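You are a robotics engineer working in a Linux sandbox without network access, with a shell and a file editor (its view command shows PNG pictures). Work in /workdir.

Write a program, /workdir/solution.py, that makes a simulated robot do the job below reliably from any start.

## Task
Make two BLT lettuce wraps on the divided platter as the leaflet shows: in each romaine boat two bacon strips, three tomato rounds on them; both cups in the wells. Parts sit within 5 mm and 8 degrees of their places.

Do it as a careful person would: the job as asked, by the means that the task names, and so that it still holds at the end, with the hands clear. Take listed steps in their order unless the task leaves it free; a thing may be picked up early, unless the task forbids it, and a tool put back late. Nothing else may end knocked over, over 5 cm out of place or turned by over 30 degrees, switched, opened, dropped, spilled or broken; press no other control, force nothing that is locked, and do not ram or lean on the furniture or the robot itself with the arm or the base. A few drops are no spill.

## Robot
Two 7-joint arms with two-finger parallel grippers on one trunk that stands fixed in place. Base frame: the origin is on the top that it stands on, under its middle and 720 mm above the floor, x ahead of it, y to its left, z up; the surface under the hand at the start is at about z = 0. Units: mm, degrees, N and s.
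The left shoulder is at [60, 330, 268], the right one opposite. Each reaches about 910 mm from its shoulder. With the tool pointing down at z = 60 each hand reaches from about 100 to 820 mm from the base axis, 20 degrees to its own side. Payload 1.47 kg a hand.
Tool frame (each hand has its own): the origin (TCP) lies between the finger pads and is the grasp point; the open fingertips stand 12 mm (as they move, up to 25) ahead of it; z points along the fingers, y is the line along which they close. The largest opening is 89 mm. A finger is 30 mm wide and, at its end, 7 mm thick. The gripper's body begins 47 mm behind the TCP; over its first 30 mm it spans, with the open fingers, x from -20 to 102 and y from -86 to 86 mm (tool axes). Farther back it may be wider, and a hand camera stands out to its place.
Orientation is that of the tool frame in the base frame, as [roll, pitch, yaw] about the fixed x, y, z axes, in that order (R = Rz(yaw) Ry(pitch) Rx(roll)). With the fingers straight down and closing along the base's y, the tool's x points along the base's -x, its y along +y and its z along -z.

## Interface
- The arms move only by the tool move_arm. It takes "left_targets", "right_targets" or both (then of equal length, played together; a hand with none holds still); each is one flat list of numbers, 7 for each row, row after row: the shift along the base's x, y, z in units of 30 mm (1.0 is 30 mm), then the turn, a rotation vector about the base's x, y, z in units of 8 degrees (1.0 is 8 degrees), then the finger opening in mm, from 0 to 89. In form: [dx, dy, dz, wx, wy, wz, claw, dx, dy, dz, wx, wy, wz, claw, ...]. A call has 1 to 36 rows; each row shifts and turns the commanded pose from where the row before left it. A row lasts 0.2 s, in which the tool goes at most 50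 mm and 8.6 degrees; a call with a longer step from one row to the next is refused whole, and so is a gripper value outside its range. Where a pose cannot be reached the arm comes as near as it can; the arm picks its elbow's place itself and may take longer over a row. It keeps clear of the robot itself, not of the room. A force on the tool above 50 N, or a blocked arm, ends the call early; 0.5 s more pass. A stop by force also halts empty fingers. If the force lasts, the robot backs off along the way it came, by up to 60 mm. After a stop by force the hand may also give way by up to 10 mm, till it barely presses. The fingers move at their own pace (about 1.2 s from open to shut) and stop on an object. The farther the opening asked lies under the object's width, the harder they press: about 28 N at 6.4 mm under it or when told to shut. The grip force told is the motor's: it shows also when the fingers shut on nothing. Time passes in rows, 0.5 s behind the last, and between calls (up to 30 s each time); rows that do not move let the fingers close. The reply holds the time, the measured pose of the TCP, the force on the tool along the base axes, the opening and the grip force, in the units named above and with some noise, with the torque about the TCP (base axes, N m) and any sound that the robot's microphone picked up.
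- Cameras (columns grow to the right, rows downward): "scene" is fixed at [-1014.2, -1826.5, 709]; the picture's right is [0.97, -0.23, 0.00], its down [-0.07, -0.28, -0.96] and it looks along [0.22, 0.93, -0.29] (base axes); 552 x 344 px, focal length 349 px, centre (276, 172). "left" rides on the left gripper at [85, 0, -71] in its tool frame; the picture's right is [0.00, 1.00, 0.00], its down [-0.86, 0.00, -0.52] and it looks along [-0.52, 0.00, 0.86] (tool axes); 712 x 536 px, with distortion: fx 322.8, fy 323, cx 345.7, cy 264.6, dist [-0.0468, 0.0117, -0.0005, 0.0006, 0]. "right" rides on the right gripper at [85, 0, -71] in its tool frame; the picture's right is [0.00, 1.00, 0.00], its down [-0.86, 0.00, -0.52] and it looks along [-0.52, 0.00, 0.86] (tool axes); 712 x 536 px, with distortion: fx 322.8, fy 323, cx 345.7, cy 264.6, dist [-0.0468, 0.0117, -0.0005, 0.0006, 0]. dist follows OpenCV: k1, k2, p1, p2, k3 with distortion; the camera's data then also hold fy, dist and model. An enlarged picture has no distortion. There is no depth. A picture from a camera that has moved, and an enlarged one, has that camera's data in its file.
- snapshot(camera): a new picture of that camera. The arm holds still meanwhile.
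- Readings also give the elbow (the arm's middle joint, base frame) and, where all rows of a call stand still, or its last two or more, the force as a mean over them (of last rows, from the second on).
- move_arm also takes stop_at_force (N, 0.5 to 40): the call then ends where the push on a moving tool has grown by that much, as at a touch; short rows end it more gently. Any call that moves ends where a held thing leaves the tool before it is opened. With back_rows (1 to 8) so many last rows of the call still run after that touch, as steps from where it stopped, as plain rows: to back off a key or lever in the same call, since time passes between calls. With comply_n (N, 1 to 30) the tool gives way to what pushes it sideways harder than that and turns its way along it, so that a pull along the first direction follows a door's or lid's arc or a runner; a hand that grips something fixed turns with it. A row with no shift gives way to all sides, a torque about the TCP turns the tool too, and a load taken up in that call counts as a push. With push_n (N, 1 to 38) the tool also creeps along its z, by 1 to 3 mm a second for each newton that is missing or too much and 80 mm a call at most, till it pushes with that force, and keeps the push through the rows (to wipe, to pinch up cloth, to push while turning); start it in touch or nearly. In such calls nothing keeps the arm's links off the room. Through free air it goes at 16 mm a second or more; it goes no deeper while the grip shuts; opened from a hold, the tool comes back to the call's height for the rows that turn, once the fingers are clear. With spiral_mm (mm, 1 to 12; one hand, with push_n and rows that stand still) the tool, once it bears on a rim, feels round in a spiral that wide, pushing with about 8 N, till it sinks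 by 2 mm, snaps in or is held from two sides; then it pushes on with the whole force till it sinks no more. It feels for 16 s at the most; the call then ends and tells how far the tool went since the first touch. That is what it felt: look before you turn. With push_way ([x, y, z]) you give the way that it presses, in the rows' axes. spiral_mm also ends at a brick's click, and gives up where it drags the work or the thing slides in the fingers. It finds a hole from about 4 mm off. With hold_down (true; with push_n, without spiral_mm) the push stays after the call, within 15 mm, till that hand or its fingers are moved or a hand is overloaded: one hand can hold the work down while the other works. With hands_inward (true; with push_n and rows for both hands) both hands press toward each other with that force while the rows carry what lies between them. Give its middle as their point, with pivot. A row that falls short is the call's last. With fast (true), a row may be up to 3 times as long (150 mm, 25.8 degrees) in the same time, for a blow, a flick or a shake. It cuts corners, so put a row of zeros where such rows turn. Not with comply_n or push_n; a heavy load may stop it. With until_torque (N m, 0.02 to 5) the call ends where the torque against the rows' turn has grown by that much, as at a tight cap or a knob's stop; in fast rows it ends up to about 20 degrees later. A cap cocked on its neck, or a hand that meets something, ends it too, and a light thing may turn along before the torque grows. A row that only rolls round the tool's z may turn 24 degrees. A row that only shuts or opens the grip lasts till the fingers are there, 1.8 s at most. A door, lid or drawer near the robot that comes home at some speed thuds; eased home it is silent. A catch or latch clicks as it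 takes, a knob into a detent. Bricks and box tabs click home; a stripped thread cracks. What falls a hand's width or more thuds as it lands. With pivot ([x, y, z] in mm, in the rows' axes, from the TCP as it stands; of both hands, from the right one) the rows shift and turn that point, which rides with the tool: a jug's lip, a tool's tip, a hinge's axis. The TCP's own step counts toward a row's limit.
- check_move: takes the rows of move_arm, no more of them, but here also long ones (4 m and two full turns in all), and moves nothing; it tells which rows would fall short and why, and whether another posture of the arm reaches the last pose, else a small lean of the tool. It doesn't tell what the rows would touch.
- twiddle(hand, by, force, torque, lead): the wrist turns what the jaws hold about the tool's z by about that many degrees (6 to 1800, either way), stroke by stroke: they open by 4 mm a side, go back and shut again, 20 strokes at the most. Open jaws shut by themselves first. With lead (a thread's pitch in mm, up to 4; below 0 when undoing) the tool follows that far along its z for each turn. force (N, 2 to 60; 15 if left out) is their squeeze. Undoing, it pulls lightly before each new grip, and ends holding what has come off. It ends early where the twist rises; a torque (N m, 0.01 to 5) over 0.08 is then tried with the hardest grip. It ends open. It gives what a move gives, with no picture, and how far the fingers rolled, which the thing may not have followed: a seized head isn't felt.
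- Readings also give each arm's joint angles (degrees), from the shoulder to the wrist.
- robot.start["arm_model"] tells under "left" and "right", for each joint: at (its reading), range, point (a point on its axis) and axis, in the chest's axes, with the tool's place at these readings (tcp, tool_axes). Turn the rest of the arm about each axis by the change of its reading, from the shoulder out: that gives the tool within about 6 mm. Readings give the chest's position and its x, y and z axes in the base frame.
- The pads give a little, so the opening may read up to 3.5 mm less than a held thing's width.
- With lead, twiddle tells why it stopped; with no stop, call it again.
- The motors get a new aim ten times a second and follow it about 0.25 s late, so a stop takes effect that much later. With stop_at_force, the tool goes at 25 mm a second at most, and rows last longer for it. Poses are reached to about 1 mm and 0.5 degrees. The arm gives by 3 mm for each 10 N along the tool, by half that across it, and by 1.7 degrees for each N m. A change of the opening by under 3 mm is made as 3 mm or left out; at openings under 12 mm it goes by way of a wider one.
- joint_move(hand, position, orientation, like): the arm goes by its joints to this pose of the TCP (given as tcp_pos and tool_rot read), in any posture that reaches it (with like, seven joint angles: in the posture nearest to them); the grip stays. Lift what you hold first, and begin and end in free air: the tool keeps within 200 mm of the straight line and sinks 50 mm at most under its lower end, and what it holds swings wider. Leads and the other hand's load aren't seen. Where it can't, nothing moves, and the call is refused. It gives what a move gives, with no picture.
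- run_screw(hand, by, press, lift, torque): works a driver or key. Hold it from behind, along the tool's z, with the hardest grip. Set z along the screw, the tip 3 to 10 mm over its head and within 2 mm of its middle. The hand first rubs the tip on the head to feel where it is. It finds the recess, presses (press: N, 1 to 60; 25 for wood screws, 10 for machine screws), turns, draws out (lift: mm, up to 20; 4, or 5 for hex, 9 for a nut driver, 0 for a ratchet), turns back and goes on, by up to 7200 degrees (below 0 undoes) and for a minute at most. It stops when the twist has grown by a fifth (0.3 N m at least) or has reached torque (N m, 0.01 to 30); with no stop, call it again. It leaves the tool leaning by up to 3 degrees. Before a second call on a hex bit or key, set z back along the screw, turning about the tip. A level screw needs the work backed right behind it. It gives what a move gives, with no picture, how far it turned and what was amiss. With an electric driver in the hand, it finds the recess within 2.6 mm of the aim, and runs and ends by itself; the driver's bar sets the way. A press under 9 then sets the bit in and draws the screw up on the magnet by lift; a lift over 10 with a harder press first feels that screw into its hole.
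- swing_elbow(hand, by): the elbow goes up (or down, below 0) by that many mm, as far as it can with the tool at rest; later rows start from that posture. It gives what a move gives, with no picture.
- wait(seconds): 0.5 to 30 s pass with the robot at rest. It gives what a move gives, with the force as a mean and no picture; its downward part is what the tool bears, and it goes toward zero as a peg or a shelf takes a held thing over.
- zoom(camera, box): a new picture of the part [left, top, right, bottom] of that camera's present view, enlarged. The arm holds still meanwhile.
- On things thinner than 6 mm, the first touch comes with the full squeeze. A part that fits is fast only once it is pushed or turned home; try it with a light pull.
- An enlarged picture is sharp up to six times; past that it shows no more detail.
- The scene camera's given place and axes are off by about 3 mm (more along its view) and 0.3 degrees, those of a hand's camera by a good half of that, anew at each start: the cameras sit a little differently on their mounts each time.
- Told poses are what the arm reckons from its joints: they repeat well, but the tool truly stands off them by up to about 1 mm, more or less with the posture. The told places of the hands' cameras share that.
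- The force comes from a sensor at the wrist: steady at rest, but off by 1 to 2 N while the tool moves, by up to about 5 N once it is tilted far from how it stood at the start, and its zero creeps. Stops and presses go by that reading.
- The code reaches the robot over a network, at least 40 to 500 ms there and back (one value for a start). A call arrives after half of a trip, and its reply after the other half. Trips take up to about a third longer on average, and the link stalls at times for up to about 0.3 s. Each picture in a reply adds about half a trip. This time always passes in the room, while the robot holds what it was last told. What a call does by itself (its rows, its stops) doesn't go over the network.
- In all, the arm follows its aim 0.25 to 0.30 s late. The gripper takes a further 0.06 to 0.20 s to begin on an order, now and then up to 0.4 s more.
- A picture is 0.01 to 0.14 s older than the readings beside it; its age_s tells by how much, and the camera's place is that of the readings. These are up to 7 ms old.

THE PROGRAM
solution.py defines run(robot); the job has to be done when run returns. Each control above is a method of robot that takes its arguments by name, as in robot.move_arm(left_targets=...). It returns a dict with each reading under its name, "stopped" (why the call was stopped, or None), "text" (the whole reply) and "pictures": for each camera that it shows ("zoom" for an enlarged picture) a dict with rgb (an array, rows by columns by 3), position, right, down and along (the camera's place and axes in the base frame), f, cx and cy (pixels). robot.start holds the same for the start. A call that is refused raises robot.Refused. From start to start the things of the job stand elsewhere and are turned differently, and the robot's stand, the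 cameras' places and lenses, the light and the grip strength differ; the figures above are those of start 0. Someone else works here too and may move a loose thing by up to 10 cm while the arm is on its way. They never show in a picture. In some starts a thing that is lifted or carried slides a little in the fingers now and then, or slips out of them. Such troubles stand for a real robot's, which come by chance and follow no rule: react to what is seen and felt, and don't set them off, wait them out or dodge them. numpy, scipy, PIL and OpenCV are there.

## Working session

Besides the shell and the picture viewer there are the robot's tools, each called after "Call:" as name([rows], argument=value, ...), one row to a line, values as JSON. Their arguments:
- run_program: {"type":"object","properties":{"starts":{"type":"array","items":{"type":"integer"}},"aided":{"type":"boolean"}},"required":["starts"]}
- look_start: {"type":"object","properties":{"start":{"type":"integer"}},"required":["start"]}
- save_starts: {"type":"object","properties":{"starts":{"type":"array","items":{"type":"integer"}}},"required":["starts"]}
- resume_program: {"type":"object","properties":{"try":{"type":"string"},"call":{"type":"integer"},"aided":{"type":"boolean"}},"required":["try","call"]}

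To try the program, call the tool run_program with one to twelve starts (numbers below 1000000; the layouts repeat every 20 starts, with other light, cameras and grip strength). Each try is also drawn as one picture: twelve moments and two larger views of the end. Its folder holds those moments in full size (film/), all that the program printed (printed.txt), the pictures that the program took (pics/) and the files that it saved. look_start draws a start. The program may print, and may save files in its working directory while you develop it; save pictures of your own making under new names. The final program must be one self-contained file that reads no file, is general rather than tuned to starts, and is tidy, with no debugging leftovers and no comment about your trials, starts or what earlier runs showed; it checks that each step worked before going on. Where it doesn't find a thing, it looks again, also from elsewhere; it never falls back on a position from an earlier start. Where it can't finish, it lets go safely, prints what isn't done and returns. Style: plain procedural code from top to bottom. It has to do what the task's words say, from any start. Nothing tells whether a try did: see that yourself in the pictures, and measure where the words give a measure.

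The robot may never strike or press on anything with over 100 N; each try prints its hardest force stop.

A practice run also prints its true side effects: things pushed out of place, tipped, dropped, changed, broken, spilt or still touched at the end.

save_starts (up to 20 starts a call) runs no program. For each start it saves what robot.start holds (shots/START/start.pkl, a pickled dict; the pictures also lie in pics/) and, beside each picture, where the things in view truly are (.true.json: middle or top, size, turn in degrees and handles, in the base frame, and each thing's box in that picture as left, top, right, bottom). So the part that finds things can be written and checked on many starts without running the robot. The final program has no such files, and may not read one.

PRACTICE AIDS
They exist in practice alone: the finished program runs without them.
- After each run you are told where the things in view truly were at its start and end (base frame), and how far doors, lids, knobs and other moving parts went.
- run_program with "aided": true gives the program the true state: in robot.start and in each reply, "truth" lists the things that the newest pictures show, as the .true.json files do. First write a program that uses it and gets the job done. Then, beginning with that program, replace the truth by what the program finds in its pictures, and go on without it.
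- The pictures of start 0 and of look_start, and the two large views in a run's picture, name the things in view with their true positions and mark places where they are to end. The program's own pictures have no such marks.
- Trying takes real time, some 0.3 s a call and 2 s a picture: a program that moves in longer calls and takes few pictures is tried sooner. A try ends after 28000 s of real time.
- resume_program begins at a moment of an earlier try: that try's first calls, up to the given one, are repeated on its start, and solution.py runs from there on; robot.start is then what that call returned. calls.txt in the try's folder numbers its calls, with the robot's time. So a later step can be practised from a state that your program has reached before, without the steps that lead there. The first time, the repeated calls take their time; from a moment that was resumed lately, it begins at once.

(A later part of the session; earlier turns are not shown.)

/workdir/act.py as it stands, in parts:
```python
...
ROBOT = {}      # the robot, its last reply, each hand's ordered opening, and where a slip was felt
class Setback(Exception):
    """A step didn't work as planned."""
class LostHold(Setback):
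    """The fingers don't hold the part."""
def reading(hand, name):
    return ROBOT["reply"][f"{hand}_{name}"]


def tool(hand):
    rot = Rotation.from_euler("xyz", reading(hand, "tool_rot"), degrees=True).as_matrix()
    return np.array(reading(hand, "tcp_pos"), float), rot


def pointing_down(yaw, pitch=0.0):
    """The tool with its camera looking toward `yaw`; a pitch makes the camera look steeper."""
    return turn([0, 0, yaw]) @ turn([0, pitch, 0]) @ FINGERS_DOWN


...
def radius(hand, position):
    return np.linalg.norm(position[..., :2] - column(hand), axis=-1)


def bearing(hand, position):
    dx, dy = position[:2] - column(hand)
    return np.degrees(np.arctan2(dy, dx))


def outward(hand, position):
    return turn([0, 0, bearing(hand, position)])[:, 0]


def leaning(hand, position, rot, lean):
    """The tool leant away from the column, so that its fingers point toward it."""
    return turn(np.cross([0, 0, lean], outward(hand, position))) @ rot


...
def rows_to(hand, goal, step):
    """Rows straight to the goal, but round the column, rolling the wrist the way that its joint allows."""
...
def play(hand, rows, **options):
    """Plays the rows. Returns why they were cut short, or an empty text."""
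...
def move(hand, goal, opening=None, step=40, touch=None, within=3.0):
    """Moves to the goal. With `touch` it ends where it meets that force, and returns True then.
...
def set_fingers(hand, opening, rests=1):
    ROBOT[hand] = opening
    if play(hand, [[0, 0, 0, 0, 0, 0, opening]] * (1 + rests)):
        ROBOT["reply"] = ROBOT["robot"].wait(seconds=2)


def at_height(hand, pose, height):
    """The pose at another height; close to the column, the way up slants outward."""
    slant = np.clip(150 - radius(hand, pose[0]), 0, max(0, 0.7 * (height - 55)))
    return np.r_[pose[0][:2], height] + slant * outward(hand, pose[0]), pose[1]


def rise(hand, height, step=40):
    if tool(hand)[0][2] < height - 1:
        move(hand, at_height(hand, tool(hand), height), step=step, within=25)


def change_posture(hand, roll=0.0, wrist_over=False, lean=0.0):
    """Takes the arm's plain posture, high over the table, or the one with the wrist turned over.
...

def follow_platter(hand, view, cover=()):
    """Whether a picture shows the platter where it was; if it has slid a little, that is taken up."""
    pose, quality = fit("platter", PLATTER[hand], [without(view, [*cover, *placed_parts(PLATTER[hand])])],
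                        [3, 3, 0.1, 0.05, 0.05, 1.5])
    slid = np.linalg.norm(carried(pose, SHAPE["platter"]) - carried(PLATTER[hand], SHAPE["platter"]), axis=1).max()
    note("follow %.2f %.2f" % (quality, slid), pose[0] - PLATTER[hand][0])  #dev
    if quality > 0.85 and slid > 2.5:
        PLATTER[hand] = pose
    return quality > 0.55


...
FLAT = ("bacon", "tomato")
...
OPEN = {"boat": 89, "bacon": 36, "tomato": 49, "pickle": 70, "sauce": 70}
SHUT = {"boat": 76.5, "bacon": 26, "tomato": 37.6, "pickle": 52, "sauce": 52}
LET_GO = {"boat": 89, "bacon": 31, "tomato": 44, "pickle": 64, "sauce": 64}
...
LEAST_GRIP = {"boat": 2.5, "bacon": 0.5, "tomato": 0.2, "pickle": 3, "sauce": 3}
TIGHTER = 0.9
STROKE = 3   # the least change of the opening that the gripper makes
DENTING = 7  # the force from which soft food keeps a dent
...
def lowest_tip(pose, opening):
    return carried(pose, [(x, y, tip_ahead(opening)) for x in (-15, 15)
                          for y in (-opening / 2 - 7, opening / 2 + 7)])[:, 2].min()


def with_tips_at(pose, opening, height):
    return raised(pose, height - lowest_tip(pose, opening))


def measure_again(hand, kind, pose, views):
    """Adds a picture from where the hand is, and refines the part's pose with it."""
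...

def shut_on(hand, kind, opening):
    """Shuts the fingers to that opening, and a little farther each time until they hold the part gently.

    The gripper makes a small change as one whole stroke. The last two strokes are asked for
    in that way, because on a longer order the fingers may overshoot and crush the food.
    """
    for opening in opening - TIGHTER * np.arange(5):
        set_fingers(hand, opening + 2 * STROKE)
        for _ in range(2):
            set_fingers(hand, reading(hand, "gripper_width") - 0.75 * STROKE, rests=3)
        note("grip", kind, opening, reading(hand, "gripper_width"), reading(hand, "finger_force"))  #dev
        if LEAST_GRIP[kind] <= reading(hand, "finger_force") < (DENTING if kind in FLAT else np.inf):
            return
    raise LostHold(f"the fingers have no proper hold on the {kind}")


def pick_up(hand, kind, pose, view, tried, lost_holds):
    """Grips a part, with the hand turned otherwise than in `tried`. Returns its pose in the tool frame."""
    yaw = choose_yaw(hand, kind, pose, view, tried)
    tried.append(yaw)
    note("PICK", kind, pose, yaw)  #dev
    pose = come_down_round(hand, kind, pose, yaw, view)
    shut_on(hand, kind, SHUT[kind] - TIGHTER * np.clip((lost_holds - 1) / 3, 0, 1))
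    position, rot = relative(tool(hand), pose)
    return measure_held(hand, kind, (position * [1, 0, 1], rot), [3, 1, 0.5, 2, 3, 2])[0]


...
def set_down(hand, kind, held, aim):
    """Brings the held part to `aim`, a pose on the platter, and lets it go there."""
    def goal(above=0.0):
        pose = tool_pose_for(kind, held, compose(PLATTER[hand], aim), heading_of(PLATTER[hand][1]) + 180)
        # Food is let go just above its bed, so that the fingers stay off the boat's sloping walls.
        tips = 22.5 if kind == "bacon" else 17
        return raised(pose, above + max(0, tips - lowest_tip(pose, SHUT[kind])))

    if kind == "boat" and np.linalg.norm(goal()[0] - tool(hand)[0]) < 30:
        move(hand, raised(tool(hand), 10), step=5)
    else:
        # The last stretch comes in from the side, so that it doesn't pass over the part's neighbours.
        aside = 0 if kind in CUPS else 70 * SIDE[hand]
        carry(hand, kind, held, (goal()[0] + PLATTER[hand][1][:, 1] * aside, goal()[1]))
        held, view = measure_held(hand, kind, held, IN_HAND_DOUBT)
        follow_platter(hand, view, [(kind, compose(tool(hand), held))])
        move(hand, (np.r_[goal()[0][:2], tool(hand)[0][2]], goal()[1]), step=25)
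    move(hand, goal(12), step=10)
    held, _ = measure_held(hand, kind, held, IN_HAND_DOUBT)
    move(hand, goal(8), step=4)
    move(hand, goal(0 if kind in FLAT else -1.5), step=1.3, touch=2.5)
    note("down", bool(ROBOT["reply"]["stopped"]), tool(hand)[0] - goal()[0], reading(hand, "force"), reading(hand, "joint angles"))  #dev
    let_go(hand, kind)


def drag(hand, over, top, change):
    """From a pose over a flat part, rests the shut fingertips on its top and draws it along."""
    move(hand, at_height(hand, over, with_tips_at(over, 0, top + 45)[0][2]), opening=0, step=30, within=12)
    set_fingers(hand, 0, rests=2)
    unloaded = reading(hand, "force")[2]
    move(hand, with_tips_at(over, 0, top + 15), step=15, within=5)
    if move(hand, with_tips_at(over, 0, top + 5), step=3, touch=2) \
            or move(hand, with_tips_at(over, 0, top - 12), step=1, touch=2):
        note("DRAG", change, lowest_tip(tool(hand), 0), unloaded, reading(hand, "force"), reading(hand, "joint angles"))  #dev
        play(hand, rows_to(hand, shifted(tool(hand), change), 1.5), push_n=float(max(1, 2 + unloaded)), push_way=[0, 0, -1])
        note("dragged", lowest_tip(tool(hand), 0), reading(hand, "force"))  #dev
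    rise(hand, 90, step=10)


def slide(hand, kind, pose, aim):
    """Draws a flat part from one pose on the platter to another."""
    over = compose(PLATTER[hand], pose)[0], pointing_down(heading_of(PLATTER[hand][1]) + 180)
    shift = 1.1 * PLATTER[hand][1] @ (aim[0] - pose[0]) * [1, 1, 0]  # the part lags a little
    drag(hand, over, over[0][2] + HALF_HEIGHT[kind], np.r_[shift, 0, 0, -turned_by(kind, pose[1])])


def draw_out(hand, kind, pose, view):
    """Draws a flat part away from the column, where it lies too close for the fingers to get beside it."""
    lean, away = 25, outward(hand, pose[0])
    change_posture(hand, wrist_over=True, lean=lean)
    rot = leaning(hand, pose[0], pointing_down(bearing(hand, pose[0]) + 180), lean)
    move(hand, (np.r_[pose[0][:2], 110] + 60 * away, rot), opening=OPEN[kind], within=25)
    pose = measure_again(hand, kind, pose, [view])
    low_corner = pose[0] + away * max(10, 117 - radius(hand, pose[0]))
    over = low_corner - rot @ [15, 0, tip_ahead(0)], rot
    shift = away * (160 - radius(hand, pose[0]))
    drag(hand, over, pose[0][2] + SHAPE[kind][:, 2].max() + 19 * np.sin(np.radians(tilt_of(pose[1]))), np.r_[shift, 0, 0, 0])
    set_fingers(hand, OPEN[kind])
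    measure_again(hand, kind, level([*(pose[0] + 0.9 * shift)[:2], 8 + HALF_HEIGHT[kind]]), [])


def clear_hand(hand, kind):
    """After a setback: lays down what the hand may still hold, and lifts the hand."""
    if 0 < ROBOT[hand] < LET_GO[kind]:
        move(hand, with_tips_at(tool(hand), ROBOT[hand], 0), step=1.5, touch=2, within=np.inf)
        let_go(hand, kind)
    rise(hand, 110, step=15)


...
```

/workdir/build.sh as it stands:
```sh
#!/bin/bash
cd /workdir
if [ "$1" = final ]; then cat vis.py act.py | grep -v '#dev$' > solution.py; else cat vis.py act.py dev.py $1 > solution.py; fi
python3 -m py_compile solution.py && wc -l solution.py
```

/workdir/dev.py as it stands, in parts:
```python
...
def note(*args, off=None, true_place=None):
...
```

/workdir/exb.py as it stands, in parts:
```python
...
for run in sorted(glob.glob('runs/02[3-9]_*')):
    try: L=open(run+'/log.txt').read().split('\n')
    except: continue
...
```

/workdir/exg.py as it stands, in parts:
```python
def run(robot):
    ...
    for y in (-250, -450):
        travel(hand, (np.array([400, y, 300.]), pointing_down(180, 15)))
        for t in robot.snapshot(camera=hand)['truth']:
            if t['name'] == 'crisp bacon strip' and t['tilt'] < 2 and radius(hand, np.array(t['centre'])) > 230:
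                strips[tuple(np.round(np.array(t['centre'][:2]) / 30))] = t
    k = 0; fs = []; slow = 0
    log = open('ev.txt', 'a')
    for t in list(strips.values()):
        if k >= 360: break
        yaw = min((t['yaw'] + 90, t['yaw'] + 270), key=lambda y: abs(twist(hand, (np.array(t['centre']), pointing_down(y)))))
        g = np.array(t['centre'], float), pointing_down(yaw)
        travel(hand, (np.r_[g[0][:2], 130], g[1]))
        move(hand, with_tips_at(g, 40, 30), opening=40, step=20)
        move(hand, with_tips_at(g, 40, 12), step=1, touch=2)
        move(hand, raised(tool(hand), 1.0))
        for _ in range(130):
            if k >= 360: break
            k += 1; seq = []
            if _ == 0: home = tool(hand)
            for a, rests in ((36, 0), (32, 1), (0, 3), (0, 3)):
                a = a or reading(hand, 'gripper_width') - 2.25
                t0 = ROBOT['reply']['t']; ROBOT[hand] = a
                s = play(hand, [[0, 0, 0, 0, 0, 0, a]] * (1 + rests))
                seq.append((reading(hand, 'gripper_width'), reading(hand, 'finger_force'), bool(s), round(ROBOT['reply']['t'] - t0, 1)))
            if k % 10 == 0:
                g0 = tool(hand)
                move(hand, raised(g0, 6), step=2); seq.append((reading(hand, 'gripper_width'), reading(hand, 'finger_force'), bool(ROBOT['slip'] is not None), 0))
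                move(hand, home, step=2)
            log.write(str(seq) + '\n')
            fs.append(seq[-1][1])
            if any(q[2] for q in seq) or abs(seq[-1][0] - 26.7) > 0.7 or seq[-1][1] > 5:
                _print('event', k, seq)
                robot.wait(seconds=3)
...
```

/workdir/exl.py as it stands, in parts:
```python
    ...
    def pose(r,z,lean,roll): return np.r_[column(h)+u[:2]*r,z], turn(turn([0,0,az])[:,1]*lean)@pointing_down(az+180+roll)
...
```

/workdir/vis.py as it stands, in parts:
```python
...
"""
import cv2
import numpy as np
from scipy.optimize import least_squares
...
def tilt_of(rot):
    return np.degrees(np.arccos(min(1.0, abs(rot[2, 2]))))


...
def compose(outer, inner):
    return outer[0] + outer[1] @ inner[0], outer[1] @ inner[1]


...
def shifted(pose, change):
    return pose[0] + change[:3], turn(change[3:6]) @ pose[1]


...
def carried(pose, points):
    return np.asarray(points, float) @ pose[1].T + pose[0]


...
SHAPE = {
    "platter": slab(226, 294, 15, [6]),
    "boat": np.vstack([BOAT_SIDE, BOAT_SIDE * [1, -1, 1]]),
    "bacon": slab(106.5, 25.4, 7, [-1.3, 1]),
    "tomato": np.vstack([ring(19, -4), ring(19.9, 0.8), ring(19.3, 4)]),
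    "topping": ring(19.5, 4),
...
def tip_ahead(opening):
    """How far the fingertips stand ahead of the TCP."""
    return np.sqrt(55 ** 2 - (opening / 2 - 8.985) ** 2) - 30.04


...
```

```bash
cd /workdir; python3 - <<'E'
s=open('/workdir/act.py').read()
s=s.replace('''def follow_platter(hand, view, cover=()):
    """Whether a picture shows the platter where it was; if it has slid a little, that is taken up."""''','''def follow_platter(hand, view, cover=(), least=2.5):
    """Whether a picture shows the platter where it was; a small slide of over `least` is taken up."""''')
s=s.replace("if quality > 0.85 and slid > 2.5:","if quality > 0.85 and slid > least:")
s=s.replace("follow_platter(hand, view, [(kind, compose(tool(hand), held))])","follow_platter(hand, view, [(kind, compose(tool(hand), held))], least=6)")
a=s.index('def draw_out'); b=s.index('def clear_hand')
s=s[:a]+'''def draw_out(hand, pose, view):
    """Draws a tomato round away from the column, where it lies too close for the fingers to get beside it."""
    lean, away, distance = 25, outward(hand, pose[0]), radius(hand, pose[0])
    change_posture(hand, wrist_over=True, lean=lean)
    rot = leaning(hand, pose[0], pointing_down(bearing(hand, pose[0]) + 180), lean)
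    move(hand, (np.r_[pose[0][:2], 110] + 60 * away, rot), opening=OPEN["tomato"], within=25)
    measure_again(hand, "tomato", pose, [view])
    # The fingertips' low corner goes on its middle; on its outer half if it hangs over an edge or is out of reach.
    low_corner = pose[0] + away * max(10 if tilt_of(pose[1]) > 8 else 0, 117 - distance)
    top = carried(pose, SHAPE["tomato"])[:, 2].max()
    drag(hand, (low_corner - rot @ [15, 0, tip_ahead(0)], rot), top, np.r_[away * (160 - distance), 0, 0, 0])


'''+s[b:]
s=s.replace("draw_out(hand, kind, pose, view)","draw_out(hand, pose, view)")
s=s.replace('''        play(hand, rows_to(hand, shifted(tool(hand), change), 1.5), push_n=float(max(1, 2 + unloaded)), push_way=[0, 0, -1])
''','''        rows = rows_to(hand, shifted(tool(hand), change), 1.5)
        play(hand, rows, push_n=float(max(1, 2 + unloaded)), push_way=[0, 0, -1])
''')
open('/workdir/act.py','w').write(s)
E
grep -n -B2 -A14 "def place_one" act.py | sed -n 8,20p; grep -E "DRAG|dragged" runs/02[5-7]_*/log.txt runs/030_*/log.txt | grep -A1 -E "DRAG \[-?[1-9][0-9]\." | grep -v '^--' | sed -E 's/ +/ /g; s/runs\///; s/\/log.txt//' | cut -c1-110 | head -30
```

```text
732-        place = open_places(kind)[0]
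733-    elif settle(hand, kind, place, level([*position[:2], place[2]], turned_by(kind, rot))):
734-        return
735-    if kind == "tomato" and radius(hand, pose[0]) < 130 and len(tried) % 3 < 2:
736-        tried.append(bearing(hand, pose[0]))
737-        draw_out(hand, pose, view)
738-        return
739-    held = pick_up(hand, kind, pose, view, tried, lost_holds)
740-    aslant = kind not in LONG and tilt_of(tool(hand)[1] @ held[1]) > 10
741-    if is_close_in(hand, kind, pose) or (aslant and not on_platter(hand, pose[0])):
025_start102: 444.4 #86 DRAG [47.4 10.5 0.0 0.0 0.0 0.0] 7.79 -0.20 [-0.3 0.1 0.6] [-47 34 72 153 145 -48 -133
025_start102: 451.7 #86 dragged 7.10 [-0.3 -0.4 1.2]
026_start121: 698.4 #111 DRAG [49.9 -16.8 -0.0 0.0 0.0 0.0] 16.22 0.00 [1.0 -1.0 0.2] [-82 31 74 154 148 -48 -
026_start121: 706.4 #111 dragged 15.12 [-0.3 -1.3 2.7]
026_start138: 764.1 #105 DRAG [43.0 -19.3 -0.0 0.0 0.0 0.0] 17.11 0.40 [0.3 -0.4 1.0] [-86 31 72 152 149 -48 -
026_start138: 771.5 #105 dragged 10.01 [0.3 -0.3 0.1]
030_start201: 586.0 #96 DRAG [44.3 -14.1 -0.0 0.0 0.0 0.0] 16.61 0.00 [-0.6 0.3 0.4] [-79 31 72 153 148 -49 -1
030_start201: 593.0 #96 dragged 8.69 [-2.6 0.1 4.1]
030_start201: 632.6 #100 DRAG [49.2 -16.6 -0.0 0.0 0.0 0.0] 16.42 0.20 [-0.1 0.3 0.5] [-78 27 68 153 153 -46 -
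030_start201: 640.3 #100 dragged 8.78 [-0.6 0.7 0.2]
030_start201: 713.4 #111 DRAG [34.7 -12.1 -0.0 0.0 0.0 0.0] 16.48 0.10 [-0.6 0.4 0.6] [-76 29 66 150 152 -48 -
030_start201: 719.1 #111 dragged 8.98 [-1.0 0.3 0.1]
030_start201: 762.5 #115 DRAG [27.1 -9.4 -0.0 0.0 0.0 0.0] 16.66 0.10 [-0.5 0.2 0.5] [-75 31 66 148 150 -50 -1
030_start201: 767.1 #115 dragged 10.76 [-0.8 0.5 0.3]
```

```bash
cd /workdir; python3 - <<'E'
s=open('/workdir/act.py').read()
a=s.index('def drag'); b=s.index('def slide')
s=s[:a]+'''def drag(hand, over, top, change):
    """From a pose over a flat part, rests the shut fingertips on its top and draws it along.

    Returns whether they stayed on it to the end.
    """
    move(hand, at_height(hand, over, with_tips_at(over, 0, top + 45)[0][2]), opening=0, step=30, within=12)
    set_fingers(hand, 0, rests=2)
    unloaded = reading(hand, "force")[2]
    move(hand, with_tips_at(over, 0, top + 15), step=15, within=5)
    stayed = (move(hand, with_tips_at(over, 0, top + 5), step=3, touch=2)
              or move(hand, with_tips_at(over, 0, top - 12), step=1, touch=2))
    if stayed:
        note("DRAG", change, lowest_tip(tool(hand), 0), unloaded, reading(hand, "force"), reading(hand, "joint angles"))  #dev
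        start = tool(hand)
        rows = rows_to(hand, shifted(start, change), 1.5)
        play(hand, rows, push_n=float(max(1, 2 + unloaded)), push_way=[0, 0, -1])
        note("dragged", lowest_tip(tool(hand), 0), reading(hand, "force"))  #dev
        stayed = tool(hand)[0][2] > start[0][2] - 4
    rise(hand, 90, step=10)
    return stayed


'''+s[b:]
s=s.replace('''    top = carried(pose, SHAPE["tomato"])[:, 2].max()
    drag(hand, (low_corner - rot @ [15, 0, tip_ahead(0)], rot), top, np.r_[away * (160 - distance), 0, 0, 0])
''','''    over = low_corner - rot @ [15, 0, tip_ahead(0)], rot
    if not drag(hand, over, carried(pose, SHAPE["tomato"])[:, 2].max(), np.r_[away * (160 - distance), 0, 0, 0]):
        raise Setback("the fingertips slid off the tomato")
''')
open('/workdir/act.py','w').write(s)
E
./build.sh exg.py
```

```text
1239 solution.py
```

Call:
run_program(starts=[211,32,203,46], aided=true)

```text
start 211: the program ran to its end; ended at 326 s after 193 calls; force stops 0; side effects: none; picture: runs/044_start211/film.png
truly, at the start (base frame, mm): romaine boat middle [320.0, 414.0, 20.0], turned -96.0 degrees; crisp bacon strip middle [377.0, -295.0, 18.0], turned 0.0 degrees; crisp bacon strip middle [439.0, -295.0, 18.0], turned 0.0 degrees; roma tomato round middle [307.0, -239.0, 12.0], turned 76.0 degrees; roma tomato round middle [288.0, -302.0, 12.0], turned -95.0 degrees; roma tomato round middle [288.0, -405.0, 12.0], turned -92.0 degrees; romaine boat middle [352.0, 235.0, 21.0], turned -88.0 degrees; crisp bacon strip middle [377.0, -435.0, 18.0], turned 0.0 degrees; crisp bacon strip middle [439.0, -435.0, 18.0], turned 0.0 degrees; roma tomato round middle [317.0, -473.0, 12.0], turned -90.0 degrees; roma tomato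 round middle [214.0, -299.0, 11.0], turned -16.0 degrees; roma tomato round middle [206.0, -411.0, 9.0], turned -1.0 degrees; pickle cup middle [221.0, 166.0, 25.0], turned -88.0 degrees; green prep board middle [319.0, 262.0, 4.0], turned -88.0 degrees; divided platter middle [335.0, -50.0, 7.0], turned -90.0 degrees; lettuce wrap leaflet middle [606.0, 42.0, 133.0], turned -87.0 degrees
truly, at the end (base frame, mm): romaine boat middle [320.0, 414.0, 20.0], turned -96.0 degrees; crisp bacon strip middle [378.0, -295.0, 18.0], turned 0.0 degrees; crisp bacon strip middle [439.0, -294.0, 18.0], turned 0.0 degrees; roma tomato round middle [307.0, -239.0, 12.0], turned 76.0 degrees; roma tomato round middle [288.0, -302.0, 12.0], turned -95.0 degrees; roma tomato round middle [288.0, -405.0, 12.0], turned -92.0 degrees; romaine boat middle [352.0, 235.0, 21.0], turned -88.0 degrees; crisp bacon strip middle [377.0, -436.0, 18.0], turned 0.0 degrees; crisp bacon strip middle [439.0, -435.0, 18.0], turned 0.0 degrees; roma tomato round middle [317.0, -473.0, 12.0], turned -90.0 degrees; roma tomato round middle [211.0, -299.0, 10.0], turned -14.0 degrees; roma tomato round middle [202.0, -411.0, 9.0], turned -1.0 degrees; special sauce cup middle [216.0, 291.0, 25.0], turned -88.0 degrees; pickle cup middle [221.0, 166.0, 25.0], turned -88.0 degrees; bacon rack board middle [345.0, -365.0, 8.0], turned -90.0 degrees; green prep board middle [319.0, 262.0, 4.0], turned -88.0 degrees
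event 4 [(35.7, 0.0, False, 1.3), (31.5, 0.0, False, 1.2), (28.3, 0.0, False, 1.7), (25.2, 8.8, False, 1.7)]
event 27 [(35.7, 0.1, False, 1.4), (31.5, 0.2, False, 1.3), (28.3, 0.0, False, 1.6), (25.2, 9.4, False, 1.9)]
event 34 [(35.7, 0.1, False, 1.2), (31.5, 0.0, False, 1.3), (28.3, 0.1, False, 1.7), (31.5, 0.8, True, 1.9)]
event 37 [(35.7, 0.1, False, 1.3), (31.5, 0.0, False, 1.3), (28.8, 0.1, False, 1.6), (25.6, 10.6, False, 1.9)]
4 37 [ 0.7    0.772  1.28   2.2    2.68  10.6  ]

start 32: the program ran to its end; ended at 631 s after 400 calls; force stops 0; side effects: none; picture: runs/044_start32/film.png
truly, at the start (base frame, mm): romaine boat middle [397.0, 374.0, 21.0], turned 92.0 degrees; crisp bacon strip middle [385.0, -331.0, 18.0], turned -9.0 degrees; crisp bacon strip middle [446.0, -341.0, 18.0], turned -9.0 degrees; roma tomato round middle [328.0, -265.0, 12.0], turned 3.0 degrees; roma tomato round middle [320.0, -355.0, 12.0], turned -99.0 degrees; roma tomato round middle [304.0, -478.0, 12.0], turned 146.0 degrees; romaine boat middle [441.0, 264.0, 21.0], turned -89.0 degrees; crisp bacon strip middle [362.0, -469.0, 18.0], turned -9.0 degrees; crisp bacon strip middle [423.0, -479.0, 18.0], turned -9.0 degrees; roma tomato round middle [227.0, -443.0, 12.0], turned -143.0 degrees; roma tomato round middle [259.0, -308.0, 12.0], turned -99.0 degrees; roma tomato round middle [247.0, -379.0, 12.0], turned -99.0 degrees; special sauce cup middle [248.0, 298.0, 25.0], turned -90.0 degrees; pickle cup middle [248.0, 173.0, 25.0], turned -90.0 degrees; green prep board middle [350.0, 265.0, 4.0], turned -90.0 degrees; divided platter middle [335.0, -50.0, 7.0], turned -90.0 degrees
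truly, at the end (base frame, mm): romaine boat middle [397.0, 374.0, 21.0], turned 92.0 degrees; crisp bacon strip middle [385.0, -331.0, 18.0], turned -9.0 degrees; crisp bacon strip middle [445.0, -341.0, 18.0], turned -9.0 degrees; roma tomato round middle [328.0, -265.0, 12.0], turned 3.0 degrees; roma tomato round middle [320.0, -355.0, 12.0], turned -99.0 degrees; roma tomato round middle [304.0, -478.0, 12.0], turned 146.0 degrees; romaine boat middle [441.0, 264.0, 21.0], turned -89.0 degrees; crisp bacon strip middle [362.0, -469.0, 18.0], turned -9.0 degrees; crisp bacon strip middle [423.0, -479.0, 18.0], turned -9.0 degrees; roma tomato round middle [227.0, -443.0, 12.0], turned -143.0 degrees; roma tomato round middle [259.0, -308.0, 12.0], turned -99.0 degrees; roma tomato round middle [247.0, -379.0, 12.0], turned -99.0 degrees; special sauce cup middle [248.0, 298.0, 25.0], turned -90.0 degrees; pickle cup middle [248.0, 173.0, 25.0], turned -90.0 degrees; bacon rack board middle [342.0, -395.0, 8.0], turned -99.0 degrees; green prep board middle [350.0, 265.0, 4.0], turned -90.0 degrees
event 5 [(35.5, 0.2, False, 1.2), (31.5, 0.1, False, 1.3), (28.5, 0.1, False, 1.8), (25.5, 10.3, False, 1.7)]
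event 21 [(35.5, 0.0, False, 1.2), (31.5, 0.1, False, 1.3), (28.5, 0.0, False, 1.6), (24.8, 8.4, False, 1.9)]
event 51 [(35.5, 0.1, False, 1.5), (32.5, 0.0, False, 1.8), (29.5, 0.6, False, 1.7), (26.8, 0.1, True, 1.6)]
event 87 [(35.5, 0.0, False, 1.4), (31.5, 0.0, False, 1.3), (28.5, 0.0, False, 1.7), (25.2, 9.5, False, 1.9)]
4 87 [ 0.1    0.544  1.16   2.5    3.14  10.3  ]

start 203: the program ran to its end; ended at 483 s after 281 calls; force stops 0; side effects: blt bacon1 broken; picture: runs/044_start203/film.png
truly, at the start (base frame, mm): romaine boat middle [360.0, 418.0, 19.0], turned 74.0 degrees; crisp bacon strip middle [377.0, -295.0, 18.0], turned 0.0 degrees; crisp bacon strip middle [439.0, -295.0, 18.0], turned 0.0 degrees; roma tomato round middle [319.0, -271.0, 12.0], turned 171.0 degrees; roma tomato round middle [248.0, -317.0, 12.0], turned 71.0 degrees; roma tomato round middle [317.0, -401.0, 12.0], turned -90.0 degrees; romaine boat middle [384.0, 235.0, 21.0], turned -90.0 degrees; crisp bacon strip middle [377.0, -435.0, 18.0], turned 0.0 degrees; crisp bacon strip middle [439.0, -435.0, 18.0], turned 0.0 degrees; roma tomato round middle [317.0, -473.0, 12.0], turned -90.0 degrees; roma tomato round middle [241.0, -452.0, 12.0], turned -41.0 degrees; special sauce cup middle [251.0, 297.0, 25.0], turned -90.0 degrees; pickle cup middle [224.0, 176.0, 25.0], turned 149.0 degrees; lettuce wrap leaflet middle [605.0, -50.0, 133.0], turned -90.0 degrees; divided platter middle [335.0, -50.0, 7.0], turned -90.0 degrees; bacon rack board middle [345.0, -365.0, 8.0], turned -90.0 degrees
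truly, at the end (base frame, mm): romaine boat middle [360.0, 418.0, 19.0], turned 74.0 degrees; crisp bacon strip middle [376.0, -295.0, 18.0], turned 0.0 degrees; crisp bacon strip middle [439.0, -295.0, 18.0], turned 0.0 degrees; roma tomato round middle [319.0, -271.0, 12.0], turned 171.0 degrees; roma tomato round middle [248.0, -317.0, 12.0], turned 71.0 degrees; roma tomato round middle [317.0, -401.0, 12.0], turned -90.0 degrees; romaine boat middle [384.0, 235.0, 21.0], turned -90.0 degrees; crisp bacon strip middle [377.0, -436.0, 18.0], turned 0.0 degrees; crisp bacon strip middle [439.0, -435.0, 18.0], turned 0.0 degrees; roma tomato round middle [317.0, -473.0, 12.0], turned -90.0 degrees; roma tomato round middle [219.0, -239.0, 12.0], turned 158.0 degrees; roma tomato round middle [241.0, -452.0, 12.0], turned -41.0 degrees; special sauce cup middle [251.0, 297.0, 25.0], turned -90.0 degrees; pickle cup middle [224.0, 176.0, 25.0], turned 149.0 degrees; bacon rack board middle [345.0, -365.0, 8.0], turned -90.0 degrees; green prep board middle [353.0, 263.0, 4.0], turned -90.0 degrees
event 5 [(35.6, 0.0, False, 1.3), (31.7, 0.1, False, 1.4), (28.3, 0.1, False, 1.8), (26.0, 10.4, False, 1.9)]
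event 8 [(35.6, 0.0, False, 1.4), (31.7, 0.1, False, 1.3), (28.3, 0.1, False, 1.8), (26.8, 0.7, True, 2.1)]
event 53 [(35.6, 0.0, False, 1.4), (32.5, 0.1, False, 1.4), (29.6, 0.0, False, 1.8), (26.0, 9.2, False, 1.7)]
event 58 [(35.9, 0.1, False, 1.3), (32.0, 0.1, False, 1.4), (28.9, 0.1, False, 1.8), (26.5, 7.8, False, 1.7)]
4 58 [ 0.5    0.614  1.07   2.45   3.    10.4  ]

start 46: the program ran to its end; ended at 885 s after 670 calls; force stops 0; side effects: blt bacon1 broken; picture: runs/044_start46/film.png
truly, at the start (base frame, mm): romaine boat middle [459.0, 278.0, 21.0], turned -74.0 degrees; crisp bacon strip middle [369.0, -396.0, 18.0], turned -1.0 degrees; crisp bacon strip middle [431.0, -397.0, 18.0], turned -1.0 degrees; roma tomato round middle [310.0, -357.0, 12.0], turned -91.0 degrees; roma tomato round middle [309.0, -429.0, 12.0], turned -91.0 degrees; roma tomato round middle [308.0, -501.0, 12.0], turned -91.0 degrees; romaine boat middle [367.0, 128.0, 21.0], turned -90.0 degrees; crisp bacon strip middle [367.0, -536.0, 18.0], turned -1.0 degrees; crisp bacon strip middle [429.0, -537.0, 18.0], turned -1.0 degrees; roma tomato round middle [260.0, -569.0, 12.0], turned -56.0 degrees; roma tomato round middle [241.0, -392.0, 12.0], turned -91.0 degrees; roma tomato round middle [240.0, -463.0, 12.0], turned -91.0 degrees; pickle cup middle [213.0, 61.0, 25.0], turned 58.0 degrees; lettuce wrap leaflet middle [604.0, -198.0, 133.0], turned -88.0 degrees; divided platter middle [335.0, -150.0, 7.0], turned -90.0 degrees; bacon rack board middle [336.0, -465.0, 8.0], turned -91.0 degrees
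truly, at the end (base frame, mm): romaine boat middle [459.0, 278.0, 21.0], turned -74.0 degrees; crisp bacon strip middle [368.0, -395.0, 18.0], turned -1.0 degrees; crisp bacon strip middle [431.0, -397.0, 18.0], turned -1.0 degrees; roma tomato round middle [310.0, -357.0, 12.0], turned -91.0 degrees; roma tomato round middle [309.0, -429.0, 12.0], turned -91.0 degrees; roma tomato round middle [308.0, -501.0, 12.0], turned -91.0 degrees; romaine boat middle [367.0, 128.0, 21.0], turned -90.0 degrees; crisp bacon strip middle [368.0, -534.0, 18.0], turned -1.0 degrees; crisp bacon strip middle [430.0, -538.0, 18.0], turned 0.0 degrees; roma tomato round middle [260.0, -569.0, 12.0], turned -56.0 degrees; roma tomato round middle [241.0, -392.0, 12.0], turned -91.0 degrees; roma tomato round middle [240.0, -463.0, 12.0], turned -91.0 degrees; special sauce cup middle [234.0, 190.0, 25.0], turned -90.0 degrees; pickle cup middle [213.0, 61.0, 25.0], turned 58.0 degrees; bacon rack board middle [336.0, -465.0, 8.0], turned -91.0 degrees; lettuce wrap leaflet middle [604.0, -198.0, 133.0], turned -88.0 degrees
event 26 [(35.6, 0.2, False, 1.2), (31.6, 0.1, False, 1.0), (28.4, 0.1, False, 1.7), (25.6, 9.6, False, 1.4)]
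event 59 [(35.6, 0.0, False, 1.3), (31.6, 0.0, False, 1.0), (28.4, 0.1, False, 1.5), (26.4, 0.1, True, 1.5)]
event 119 [(35.6, 0.0, False, 1.0), (31.6, 0.1, False, 1.1), (28.4, 0.1, False, 1.4), (25.2, 8.1, False, 1.6)]
event 151 [(35.6, 0.1, False, 1.0), (31.6, 0.0, False, 1.1), (28.4, 0.1, False, 1.4), (25.6, 9.9, False, 1.6)]
4 151 [0.1 0.8 1.7 2.6 3.1 9.9]
```

```bash
cd /workdir
python3 - <<'E'
s=open('/workdir/act.py').read()
a=s.index('def shut_on'); b=s.index('def pick_up')
s=s[:a]+'''def small_stroke(hand):
    """Shuts the fingers by the least stroke that they make, as which they take any smaller order.

    It is one short row, and then time to carry it out: while rows run, fingers that
    start late overshoot, which would crush the food.
    """
    set_fingers(hand, reading(hand, "gripper_width") - 0.75 * STROKE, rests=0)
    time.sleep(0.5)
    ROBOT["reply"] = ROBOT["robot"].wait(seconds=0.5)


def shut_on(hand, kind, opening):
    """Shuts the fingers to that opening, and a little farther each time until they hold the part gently."""
    for opening in opening - TIGHTER * np.arange(5):
        set_fingers(hand, opening + 2 * STROKE)
        small_stroke(hand)
        small_stroke(hand)
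        note("grip", kind, opening, reading(hand, "gripper_width"), reading(hand, "finger_force"))  #dev
        if LEAST_GRIP[kind] <= reading(hand, "finger_force") < (DENTING if kind in FLAT else np.inf):
            return
    raise LostHold(f"the fingers have no proper hold on the {kind}")


'''+s[b:]
s=s.replace('"bacon": 26, "tomato": 37.6','"bacon": 26.2, "tomato": 37.6')
open('/workdir/act.py','w').write(s)
v=open('/workdir/vis.py').read()
if 'import time' not in v: v=v.replace('import cv2\n','import time\n\nimport cv2\n',1)
open('/workdir/vis.py','w').write(v)
s=open('/workdir/exg.py').read()
a=s.index("            for a, rests in"); b=s.index("            if k % 10 == 0:")
s=s[:a]+'''            for a, rests in ((36, 0), (32.2, 1), (0, 0), (0, 0)):
                t0 = ROBOT['reply']['t']; s = False
                if a:
                    ROBOT[hand] = a; s = play(hand, [[0, 0, 0, 0, 0, 0, a]] * (1 + rests))
                else:
                    small_stroke(hand); s = ROBOT['reply']['stopped']
                seq.append((reading(hand, 'gripper_width'), reading(hand, 'finger_force'), bool(s), round(ROBOT['reply']['t'] - t0, 1)))
'''+s[b:]
s=s.replace("k >= 360","k >= 270").replace("range(130)","range(100)")
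open('/workdir/exg.py','w').write(s)
E
./build.sh exg.py
```

```text
1250 solution.py
```

Call:
run_program(starts=[211,32,203,46], aided=true)

```text
start 211: the program ran to its end; ended at 636 s after 381 calls; force stops 0; side effects: blt bacon0 broken; picture: runs/045_start211/film.png
truly, at the start (base frame, mm): romaine boat middle [320.0, 414.0, 20.0], turned -96.0 degrees; crisp bacon strip middle [377.0, -295.0, 18.0], turned 0.0 degrees; crisp bacon strip middle [439.0, -295.0, 18.0], turned 0.0 degrees; roma tomato round middle [307.0, -239.0, 12.0], turned 76.0 degrees; roma tomato round middle [288.0, -302.0, 12.0], turned -95.0 degrees; roma tomato round middle [288.0, -405.0, 12.0], turned -92.0 degrees; romaine boat middle [352.0, 235.0, 21.0], turned -88.0 degrees; crisp bacon strip middle [377.0, -435.0, 18.0], turned 0.0 degrees; crisp bacon strip middle [439.0, -435.0, 18.0], turned 0.0 degrees; roma tomato round middle [317.0, -473.0, 12.0], turned -90.0 degrees; roma tomato round middle [214.0, -299.0, 11.0], turned -16.0 degrees; roma tomato round middle [206.0, -411.0, 9.0], turned -1.0 degrees; pickle cup middle [221.0, 166.0, 25.0], turned -88.0 degrees; green prep board middle [319.0, 262.0, 4.0], turned -88.0 degrees; divided platter middle [335.0, -50.0, 7.0], turned -90.0 degrees; lettuce wrap leaflet middle [606.0, 42.0, 133.0], turned -87.0 degrees
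truly, at the end (base frame, mm): romaine boat middle [320.0, 414.0, 20.0], turned -96.0 degrees; crisp bacon strip middle [376.0, -295.0, 18.0], turned 0.0 degrees; crisp bacon strip middle [438.0, -295.0, 18.0], turned 0.0 degrees; roma tomato round middle [307.0, -239.0, 12.0], turned 76.0 degrees; roma tomato round middle [288.0, -302.0, 12.0], turned -95.0 degrees; roma tomato round middle [288.0, -405.0, 12.0], turned -92.0 degrees; romaine boat middle [352.0, 235.0, 21.0], turned -88.0 degrees; crisp bacon strip middle [377.0, -435.0, 18.0], turned 0.0 degrees; crisp bacon strip middle [439.0, -435.0, 18.0], turned 0.0 degrees; roma tomato round middle [317.0, -473.0, 12.0], turned -90.0 degrees; roma tomato round middle [203.0, -298.0, 9.0], turned -12.0 degrees; roma tomato round middle [197.0, -411.0, 4.0], turned -1.0 degrees; special sauce cup middle [216.0, 291.0, 25.0], turned -88.0 degrees; pickle cup middle [221.0, 166.0, 25.0], turned -88.0 degrees; bacon rack board middle [345.0, -365.0, 8.0], turned -90.0 degrees; green prep board middle [319.0, 262.0, 4.0], turned -88.0 degrees
event 23 [(35.7, 0.1, False, 1.2), (32.8, 0.6, False, 1.3), (30.9, 0.1, False, 3.7), (27.5, 0.1, False, 3.4)]
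event 43 [(35.9, 0.1, False, 1.3), (31.9, 0.0, False, 1.3), (28.8, 0.1, False, 3.5), (25.2, 9.6, False, 3.1)]
event 51 [(35.7, 0.1, False, 1.2), (31.5, 0.0, False, 1.4), (28.8, 0.1, False, 3.4), (25.6, 0.1, False, 3.5)]
event 55 [(35.7, 0.0, False, 1.4), (32.3, 0.1, False, 1.4), (29.6, 0.1, False, 3.5), (26.0, 9.5, False, 3.5)]
4 55 [0.   0.   0.1  1.   2.06 9.6 ]

start 32: the program ran to its end; ended at 1815 s after 1137 calls; force stops 0; side effects: none; picture: runs/045_start32/film.png
truly, at the start (base frame, mm): romaine boat middle [397.0, 374.0, 21.0], turned 92.0 degrees; crisp bacon strip middle [385.0, -331.0, 18.0], turned -9.0 degrees; crisp bacon strip middle [446.0, -341.0, 18.0], turned -9.0 degrees; roma tomato round middle [328.0, -265.0, 12.0], turned 3.0 degrees; roma tomato round middle [320.0, -355.0, 12.0], turned -99.0 degrees; roma tomato round middle [304.0, -478.0, 12.0], turned 146.0 degrees; romaine boat middle [441.0, 264.0, 21.0], turned -89.0 degrees; crisp bacon strip middle [362.0, -469.0, 18.0], turned -9.0 degrees; crisp bacon strip middle [423.0, -479.0, 18.0], turned -9.0 degrees; roma tomato round middle [227.0, -443.0, 12.0], turned -143.0 degrees; roma tomato round middle [259.0, -308.0, 12.0], turned -99.0 degrees; roma tomato round middle [247.0, -379.0, 12.0], turned -99.0 degrees; special sauce cup middle [248.0, 298.0, 25.0], turned -90.0 degrees; pickle cup middle [248.0, 173.0, 25.0], turned -90.0 degrees; green prep board middle [350.0, 265.0, 4.0], turned -90.0 degrees; divided platter middle [335.0, -50.0, 7.0], turned -90.0 degrees
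truly, at the end (base frame, mm): romaine boat middle [397.0, 374.0, 21.0], turned 92.0 degrees; crisp bacon strip middle [385.0, -331.0, 18.0], turned -9.0 degrees; crisp bacon strip middle [446.0, -341.0, 18.0], turned -9.0 degrees; roma tomato round middle [328.0, -265.0, 12.0], turned 3.0 degrees; roma tomato round middle [320.0, -355.0, 12.0], turned -99.0 degrees; roma tomato round middle [304.0, -478.0, 12.0], turned 146.0 degrees; romaine boat middle [441.0, 264.0, 21.0], turned -89.0 degrees; crisp bacon strip middle [361.0, -470.0, 18.0], turned -9.0 degrees; crisp bacon strip middle [423.0, -479.0, 18.0], turned -9.0 degrees; roma tomato round middle [227.0, -443.0, 12.0], turned -143.0 degrees; roma tomato round middle [259.0, -308.0, 12.0], turned -99.0 degrees; roma tomato round middle [247.0, -379.0, 12.0], turned -99.0 degrees; special sauce cup middle [248.0, 298.0, 25.0], turned -90.0 degrees; pickle cup middle [248.0, 173.0, 25.0], turned -90.0 degrees; bacon rack board middle [342.0, -395.0, 8.0], turned -99.0 degrees; green prep board middle [350.0, 265.0, 4.0], turned -90.0 degrees
event 52 [(36.0, 0.1, False, 1.9), (32.0, 0.0, False, 1.2), (28.8, 0.0, False, 3.5), (26.0, 10.0, False, 2.9)]
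event 166 [(36.0, 0.1, False, 1.3), (32.0, 0.1, False, 1.2), (28.8, 0.1, False, 3.4), (25.5, 8.8, False, 3.4)]
event 178 [(36.0, 0.0, False, 1.3), (32.0, 0.0, False, 1.2), (28.8, 0.1, False, 3.4), (25.5, 9.0, False, 3.1)]
4 178 [ 0.    0.2   0.5   1.3   2.23 10.  ]

start 203: the program ran to its end; ended at 2231 s after 1315 calls; force stops 0; side effects: none; picture: runs/045_start203/film.png
truly, at the start (base frame, mm): romaine boat middle [360.0, 418.0, 19.0], turned 74.0 degrees; crisp bacon strip middle [377.0, -295.0, 18.0], turned 0.0 degrees; crisp bacon strip middle [439.0, -295.0, 18.0], turned 0.0 degrees; roma tomato round middle [319.0, -271.0, 12.0], turned 171.0 degrees; roma tomato round middle [248.0, -317.0, 12.0], turned 71.0 degrees; roma tomato round middle [317.0, -401.0, 12.0], turned -90.0 degrees; romaine boat middle [384.0, 235.0, 21.0], turned -90.0 degrees; crisp bacon strip middle [377.0, -435.0, 18.0], turned 0.0 degrees; crisp bacon strip middle [439.0, -435.0, 18.0], turned 0.0 degrees; roma tomato round middle [317.0, -473.0, 12.0], turned -90.0 degrees; roma tomato round middle [241.0, -452.0, 12.0], turned -41.0 degrees; special sauce cup middle [251.0, 297.0, 25.0], turned -90.0 degrees; pickle cup middle [224.0, 176.0, 25.0], turned 149.0 degrees; lettuce wrap leaflet middle [605.0, -50.0, 133.0], turned -90.0 degrees; divided platter middle [335.0, -50.0, 7.0], turned -90.0 degrees; bacon rack board middle [345.0, -365.0, 8.0], turned -90.0 degrees
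truly, at the end (base frame, mm): romaine boat middle [360.0, 418.0, 19.0], turned 74.0 degrees; crisp bacon strip middle [377.0, -295.0, 18.0], turned 0.0 degrees; crisp bacon strip middle [439.0, -295.0, 18.0], turned 0.0 degrees; roma tomato round middle [319.0, -271.0, 12.0], turned 171.0 degrees; roma tomato round middle [248.0, -317.0, 12.0], turned 71.0 degrees; roma tomato round middle [317.0, -401.0, 12.0], turned -90.0 degrees; romaine boat middle [384.0, 235.0, 21.0], turned -90.0 degrees; crisp bacon strip middle [377.0, -434.0, 18.0], turned 0.0 degrees; crisp bacon strip middle [440.0, -435.0, 18.0], turned 0.0 degrees; roma tomato round middle [317.0, -473.0, 12.0], turned -90.0 degrees; roma tomato round middle [199.0, -240.0, 8.0], turned 153.0 degrees; roma tomato round middle [241.0, -452.0, 12.0], turned -41.0 degrees; special sauce cup middle [251.0, 297.0, 25.0], turned -90.0 degrees; pickle cup middle [224.0, 176.0, 25.0], turned 149.0 degrees; bacon rack board middle [345.0, -365.0, 8.0], turned -90.0 degrees; green prep board middle [353.0, 263.0, 4.0], turned -90.0 degrees
event 96 [(35.9, 0.0, False, 1.4), (32.0, 0.0, False, 1.3), (28.9, 0.1, False, 3.6), (26.0, 10.4, False, 3.7)]
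event 99 [(35.6, 0.1, False, 1.4), (32.5, 0.0, False, 1.4), (29.6, 0.0, False, 3.6), (26.5, 8.9, False, 3.6)]
event 206 [(35.6, 0.1, False, 1.4), (32.5, 0.1, False, 1.4), (29.6, 0.0, False, 3.6), (26.0, 8.6, False, 3.2)]
4 206 [ 0.    0.    0.    1.    2.15 10.4 ]

start 46: the program ran to its end; ended at 1644 s after 1199 calls; force stops 0; side effects: none; picture: runs/045_start46/film.png
truly, at the start (base frame, mm): romaine boat middle [459.0, 278.0, 21.0], turned -74.0 degrees; crisp bacon strip middle [369.0, -396.0, 18.0], turned -1.0 degrees; crisp bacon strip middle [431.0, -397.0, 18.0], turned -1.0 degrees; roma tomato round middle [310.0, -357.0, 12.0], turned -91.0 degrees; roma tomato round middle [309.0, -429.0, 12.0], turned -91.0 degrees; roma tomato round middle [308.0, -501.0, 12.0], turned -91.0 degrees; romaine boat middle [367.0, 128.0, 21.0], turned -90.0 degrees; crisp bacon strip middle [367.0, -536.0, 18.0], turned -1.0 degrees; crisp bacon strip middle [429.0, -537.0, 18.0], turned -1.0 degrees; roma tomato round middle [260.0, -569.0, 12.0], turned -56.0 degrees; roma tomato round middle [241.0, -392.0, 12.0], turned -91.0 degrees; roma tomato round middle [240.0, -463.0, 12.0], turned -91.0 degrees; pickle cup middle [213.0, 61.0, 25.0], turned 58.0 degrees; lettuce wrap leaflet middle [604.0, -198.0, 133.0], turned -88.0 degrees; divided platter middle [335.0, -150.0, 7.0], turned -90.0 degrees; bacon rack board middle [336.0, -465.0, 8.0], turned -91.0 degrees
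truly, at the end (base frame, mm): romaine boat middle [459.0, 278.0, 21.0], turned -74.0 degrees; crisp bacon strip middle [369.0, -396.0, 18.0], turned -1.0 degrees; crisp bacon strip middle [432.0, -396.0, 18.0], turned -1.0 degrees; roma tomato round middle [310.0, -357.0, 12.0], turned -91.0 degrees; roma tomato round middle [309.0, -429.0, 12.0], turned -91.0 degrees; roma tomato round middle [308.0, -501.0, 12.0], turned -91.0 degrees; romaine boat middle [367.0, 128.0, 21.0], turned -90.0 degrees; crisp bacon strip middle [366.0, -536.0, 18.0], turned -1.0 degrees; crisp bacon strip middle [430.0, -536.0, 18.0], turned 0.0 degrees; roma tomato round middle [260.0, -569.0, 12.0], turned -56.0 degrees; roma tomato round middle [241.0, -391.0, 12.0], turned -91.0 degrees; roma tomato round middle [240.0, -463.0, 12.0], turned -91.0 degrees; special sauce cup middle [234.0, 190.0, 25.0], turned -90.0 degrees; pickle cup middle [213.0, 61.0, 25.0], turned 58.0 degrees; bacon rack board middle [336.0, -465.0, 8.0], turned -91.0 degrees; folded t-shirt middle [314.0, -888.0, 10.0], turned -91.0 degrees
event 47 [(36.0, 0.0, False, 1.3), (32.0, 0.1, False, 1.0), (28.8, 0.0, False, 3.0), (24.8, 10.0, False, 3.0)]
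event 76 [(35.6, 0.1, False, 1.0), (32.8, 0.4, False, 1.1), (30.8, 0.1, False, 3.2), (27.6, 0.2, False, 2.9)]
event 88 [(36.0, 0.1, False, 1.1), (32.0, 0.2, False, 1.0), (28.8, 0.0, False, 3.1), (25.6, 7.1, False, 3.1)]
4 188 [ 0.2   0.3   0.6   1.35  2.2  10.  ]
```

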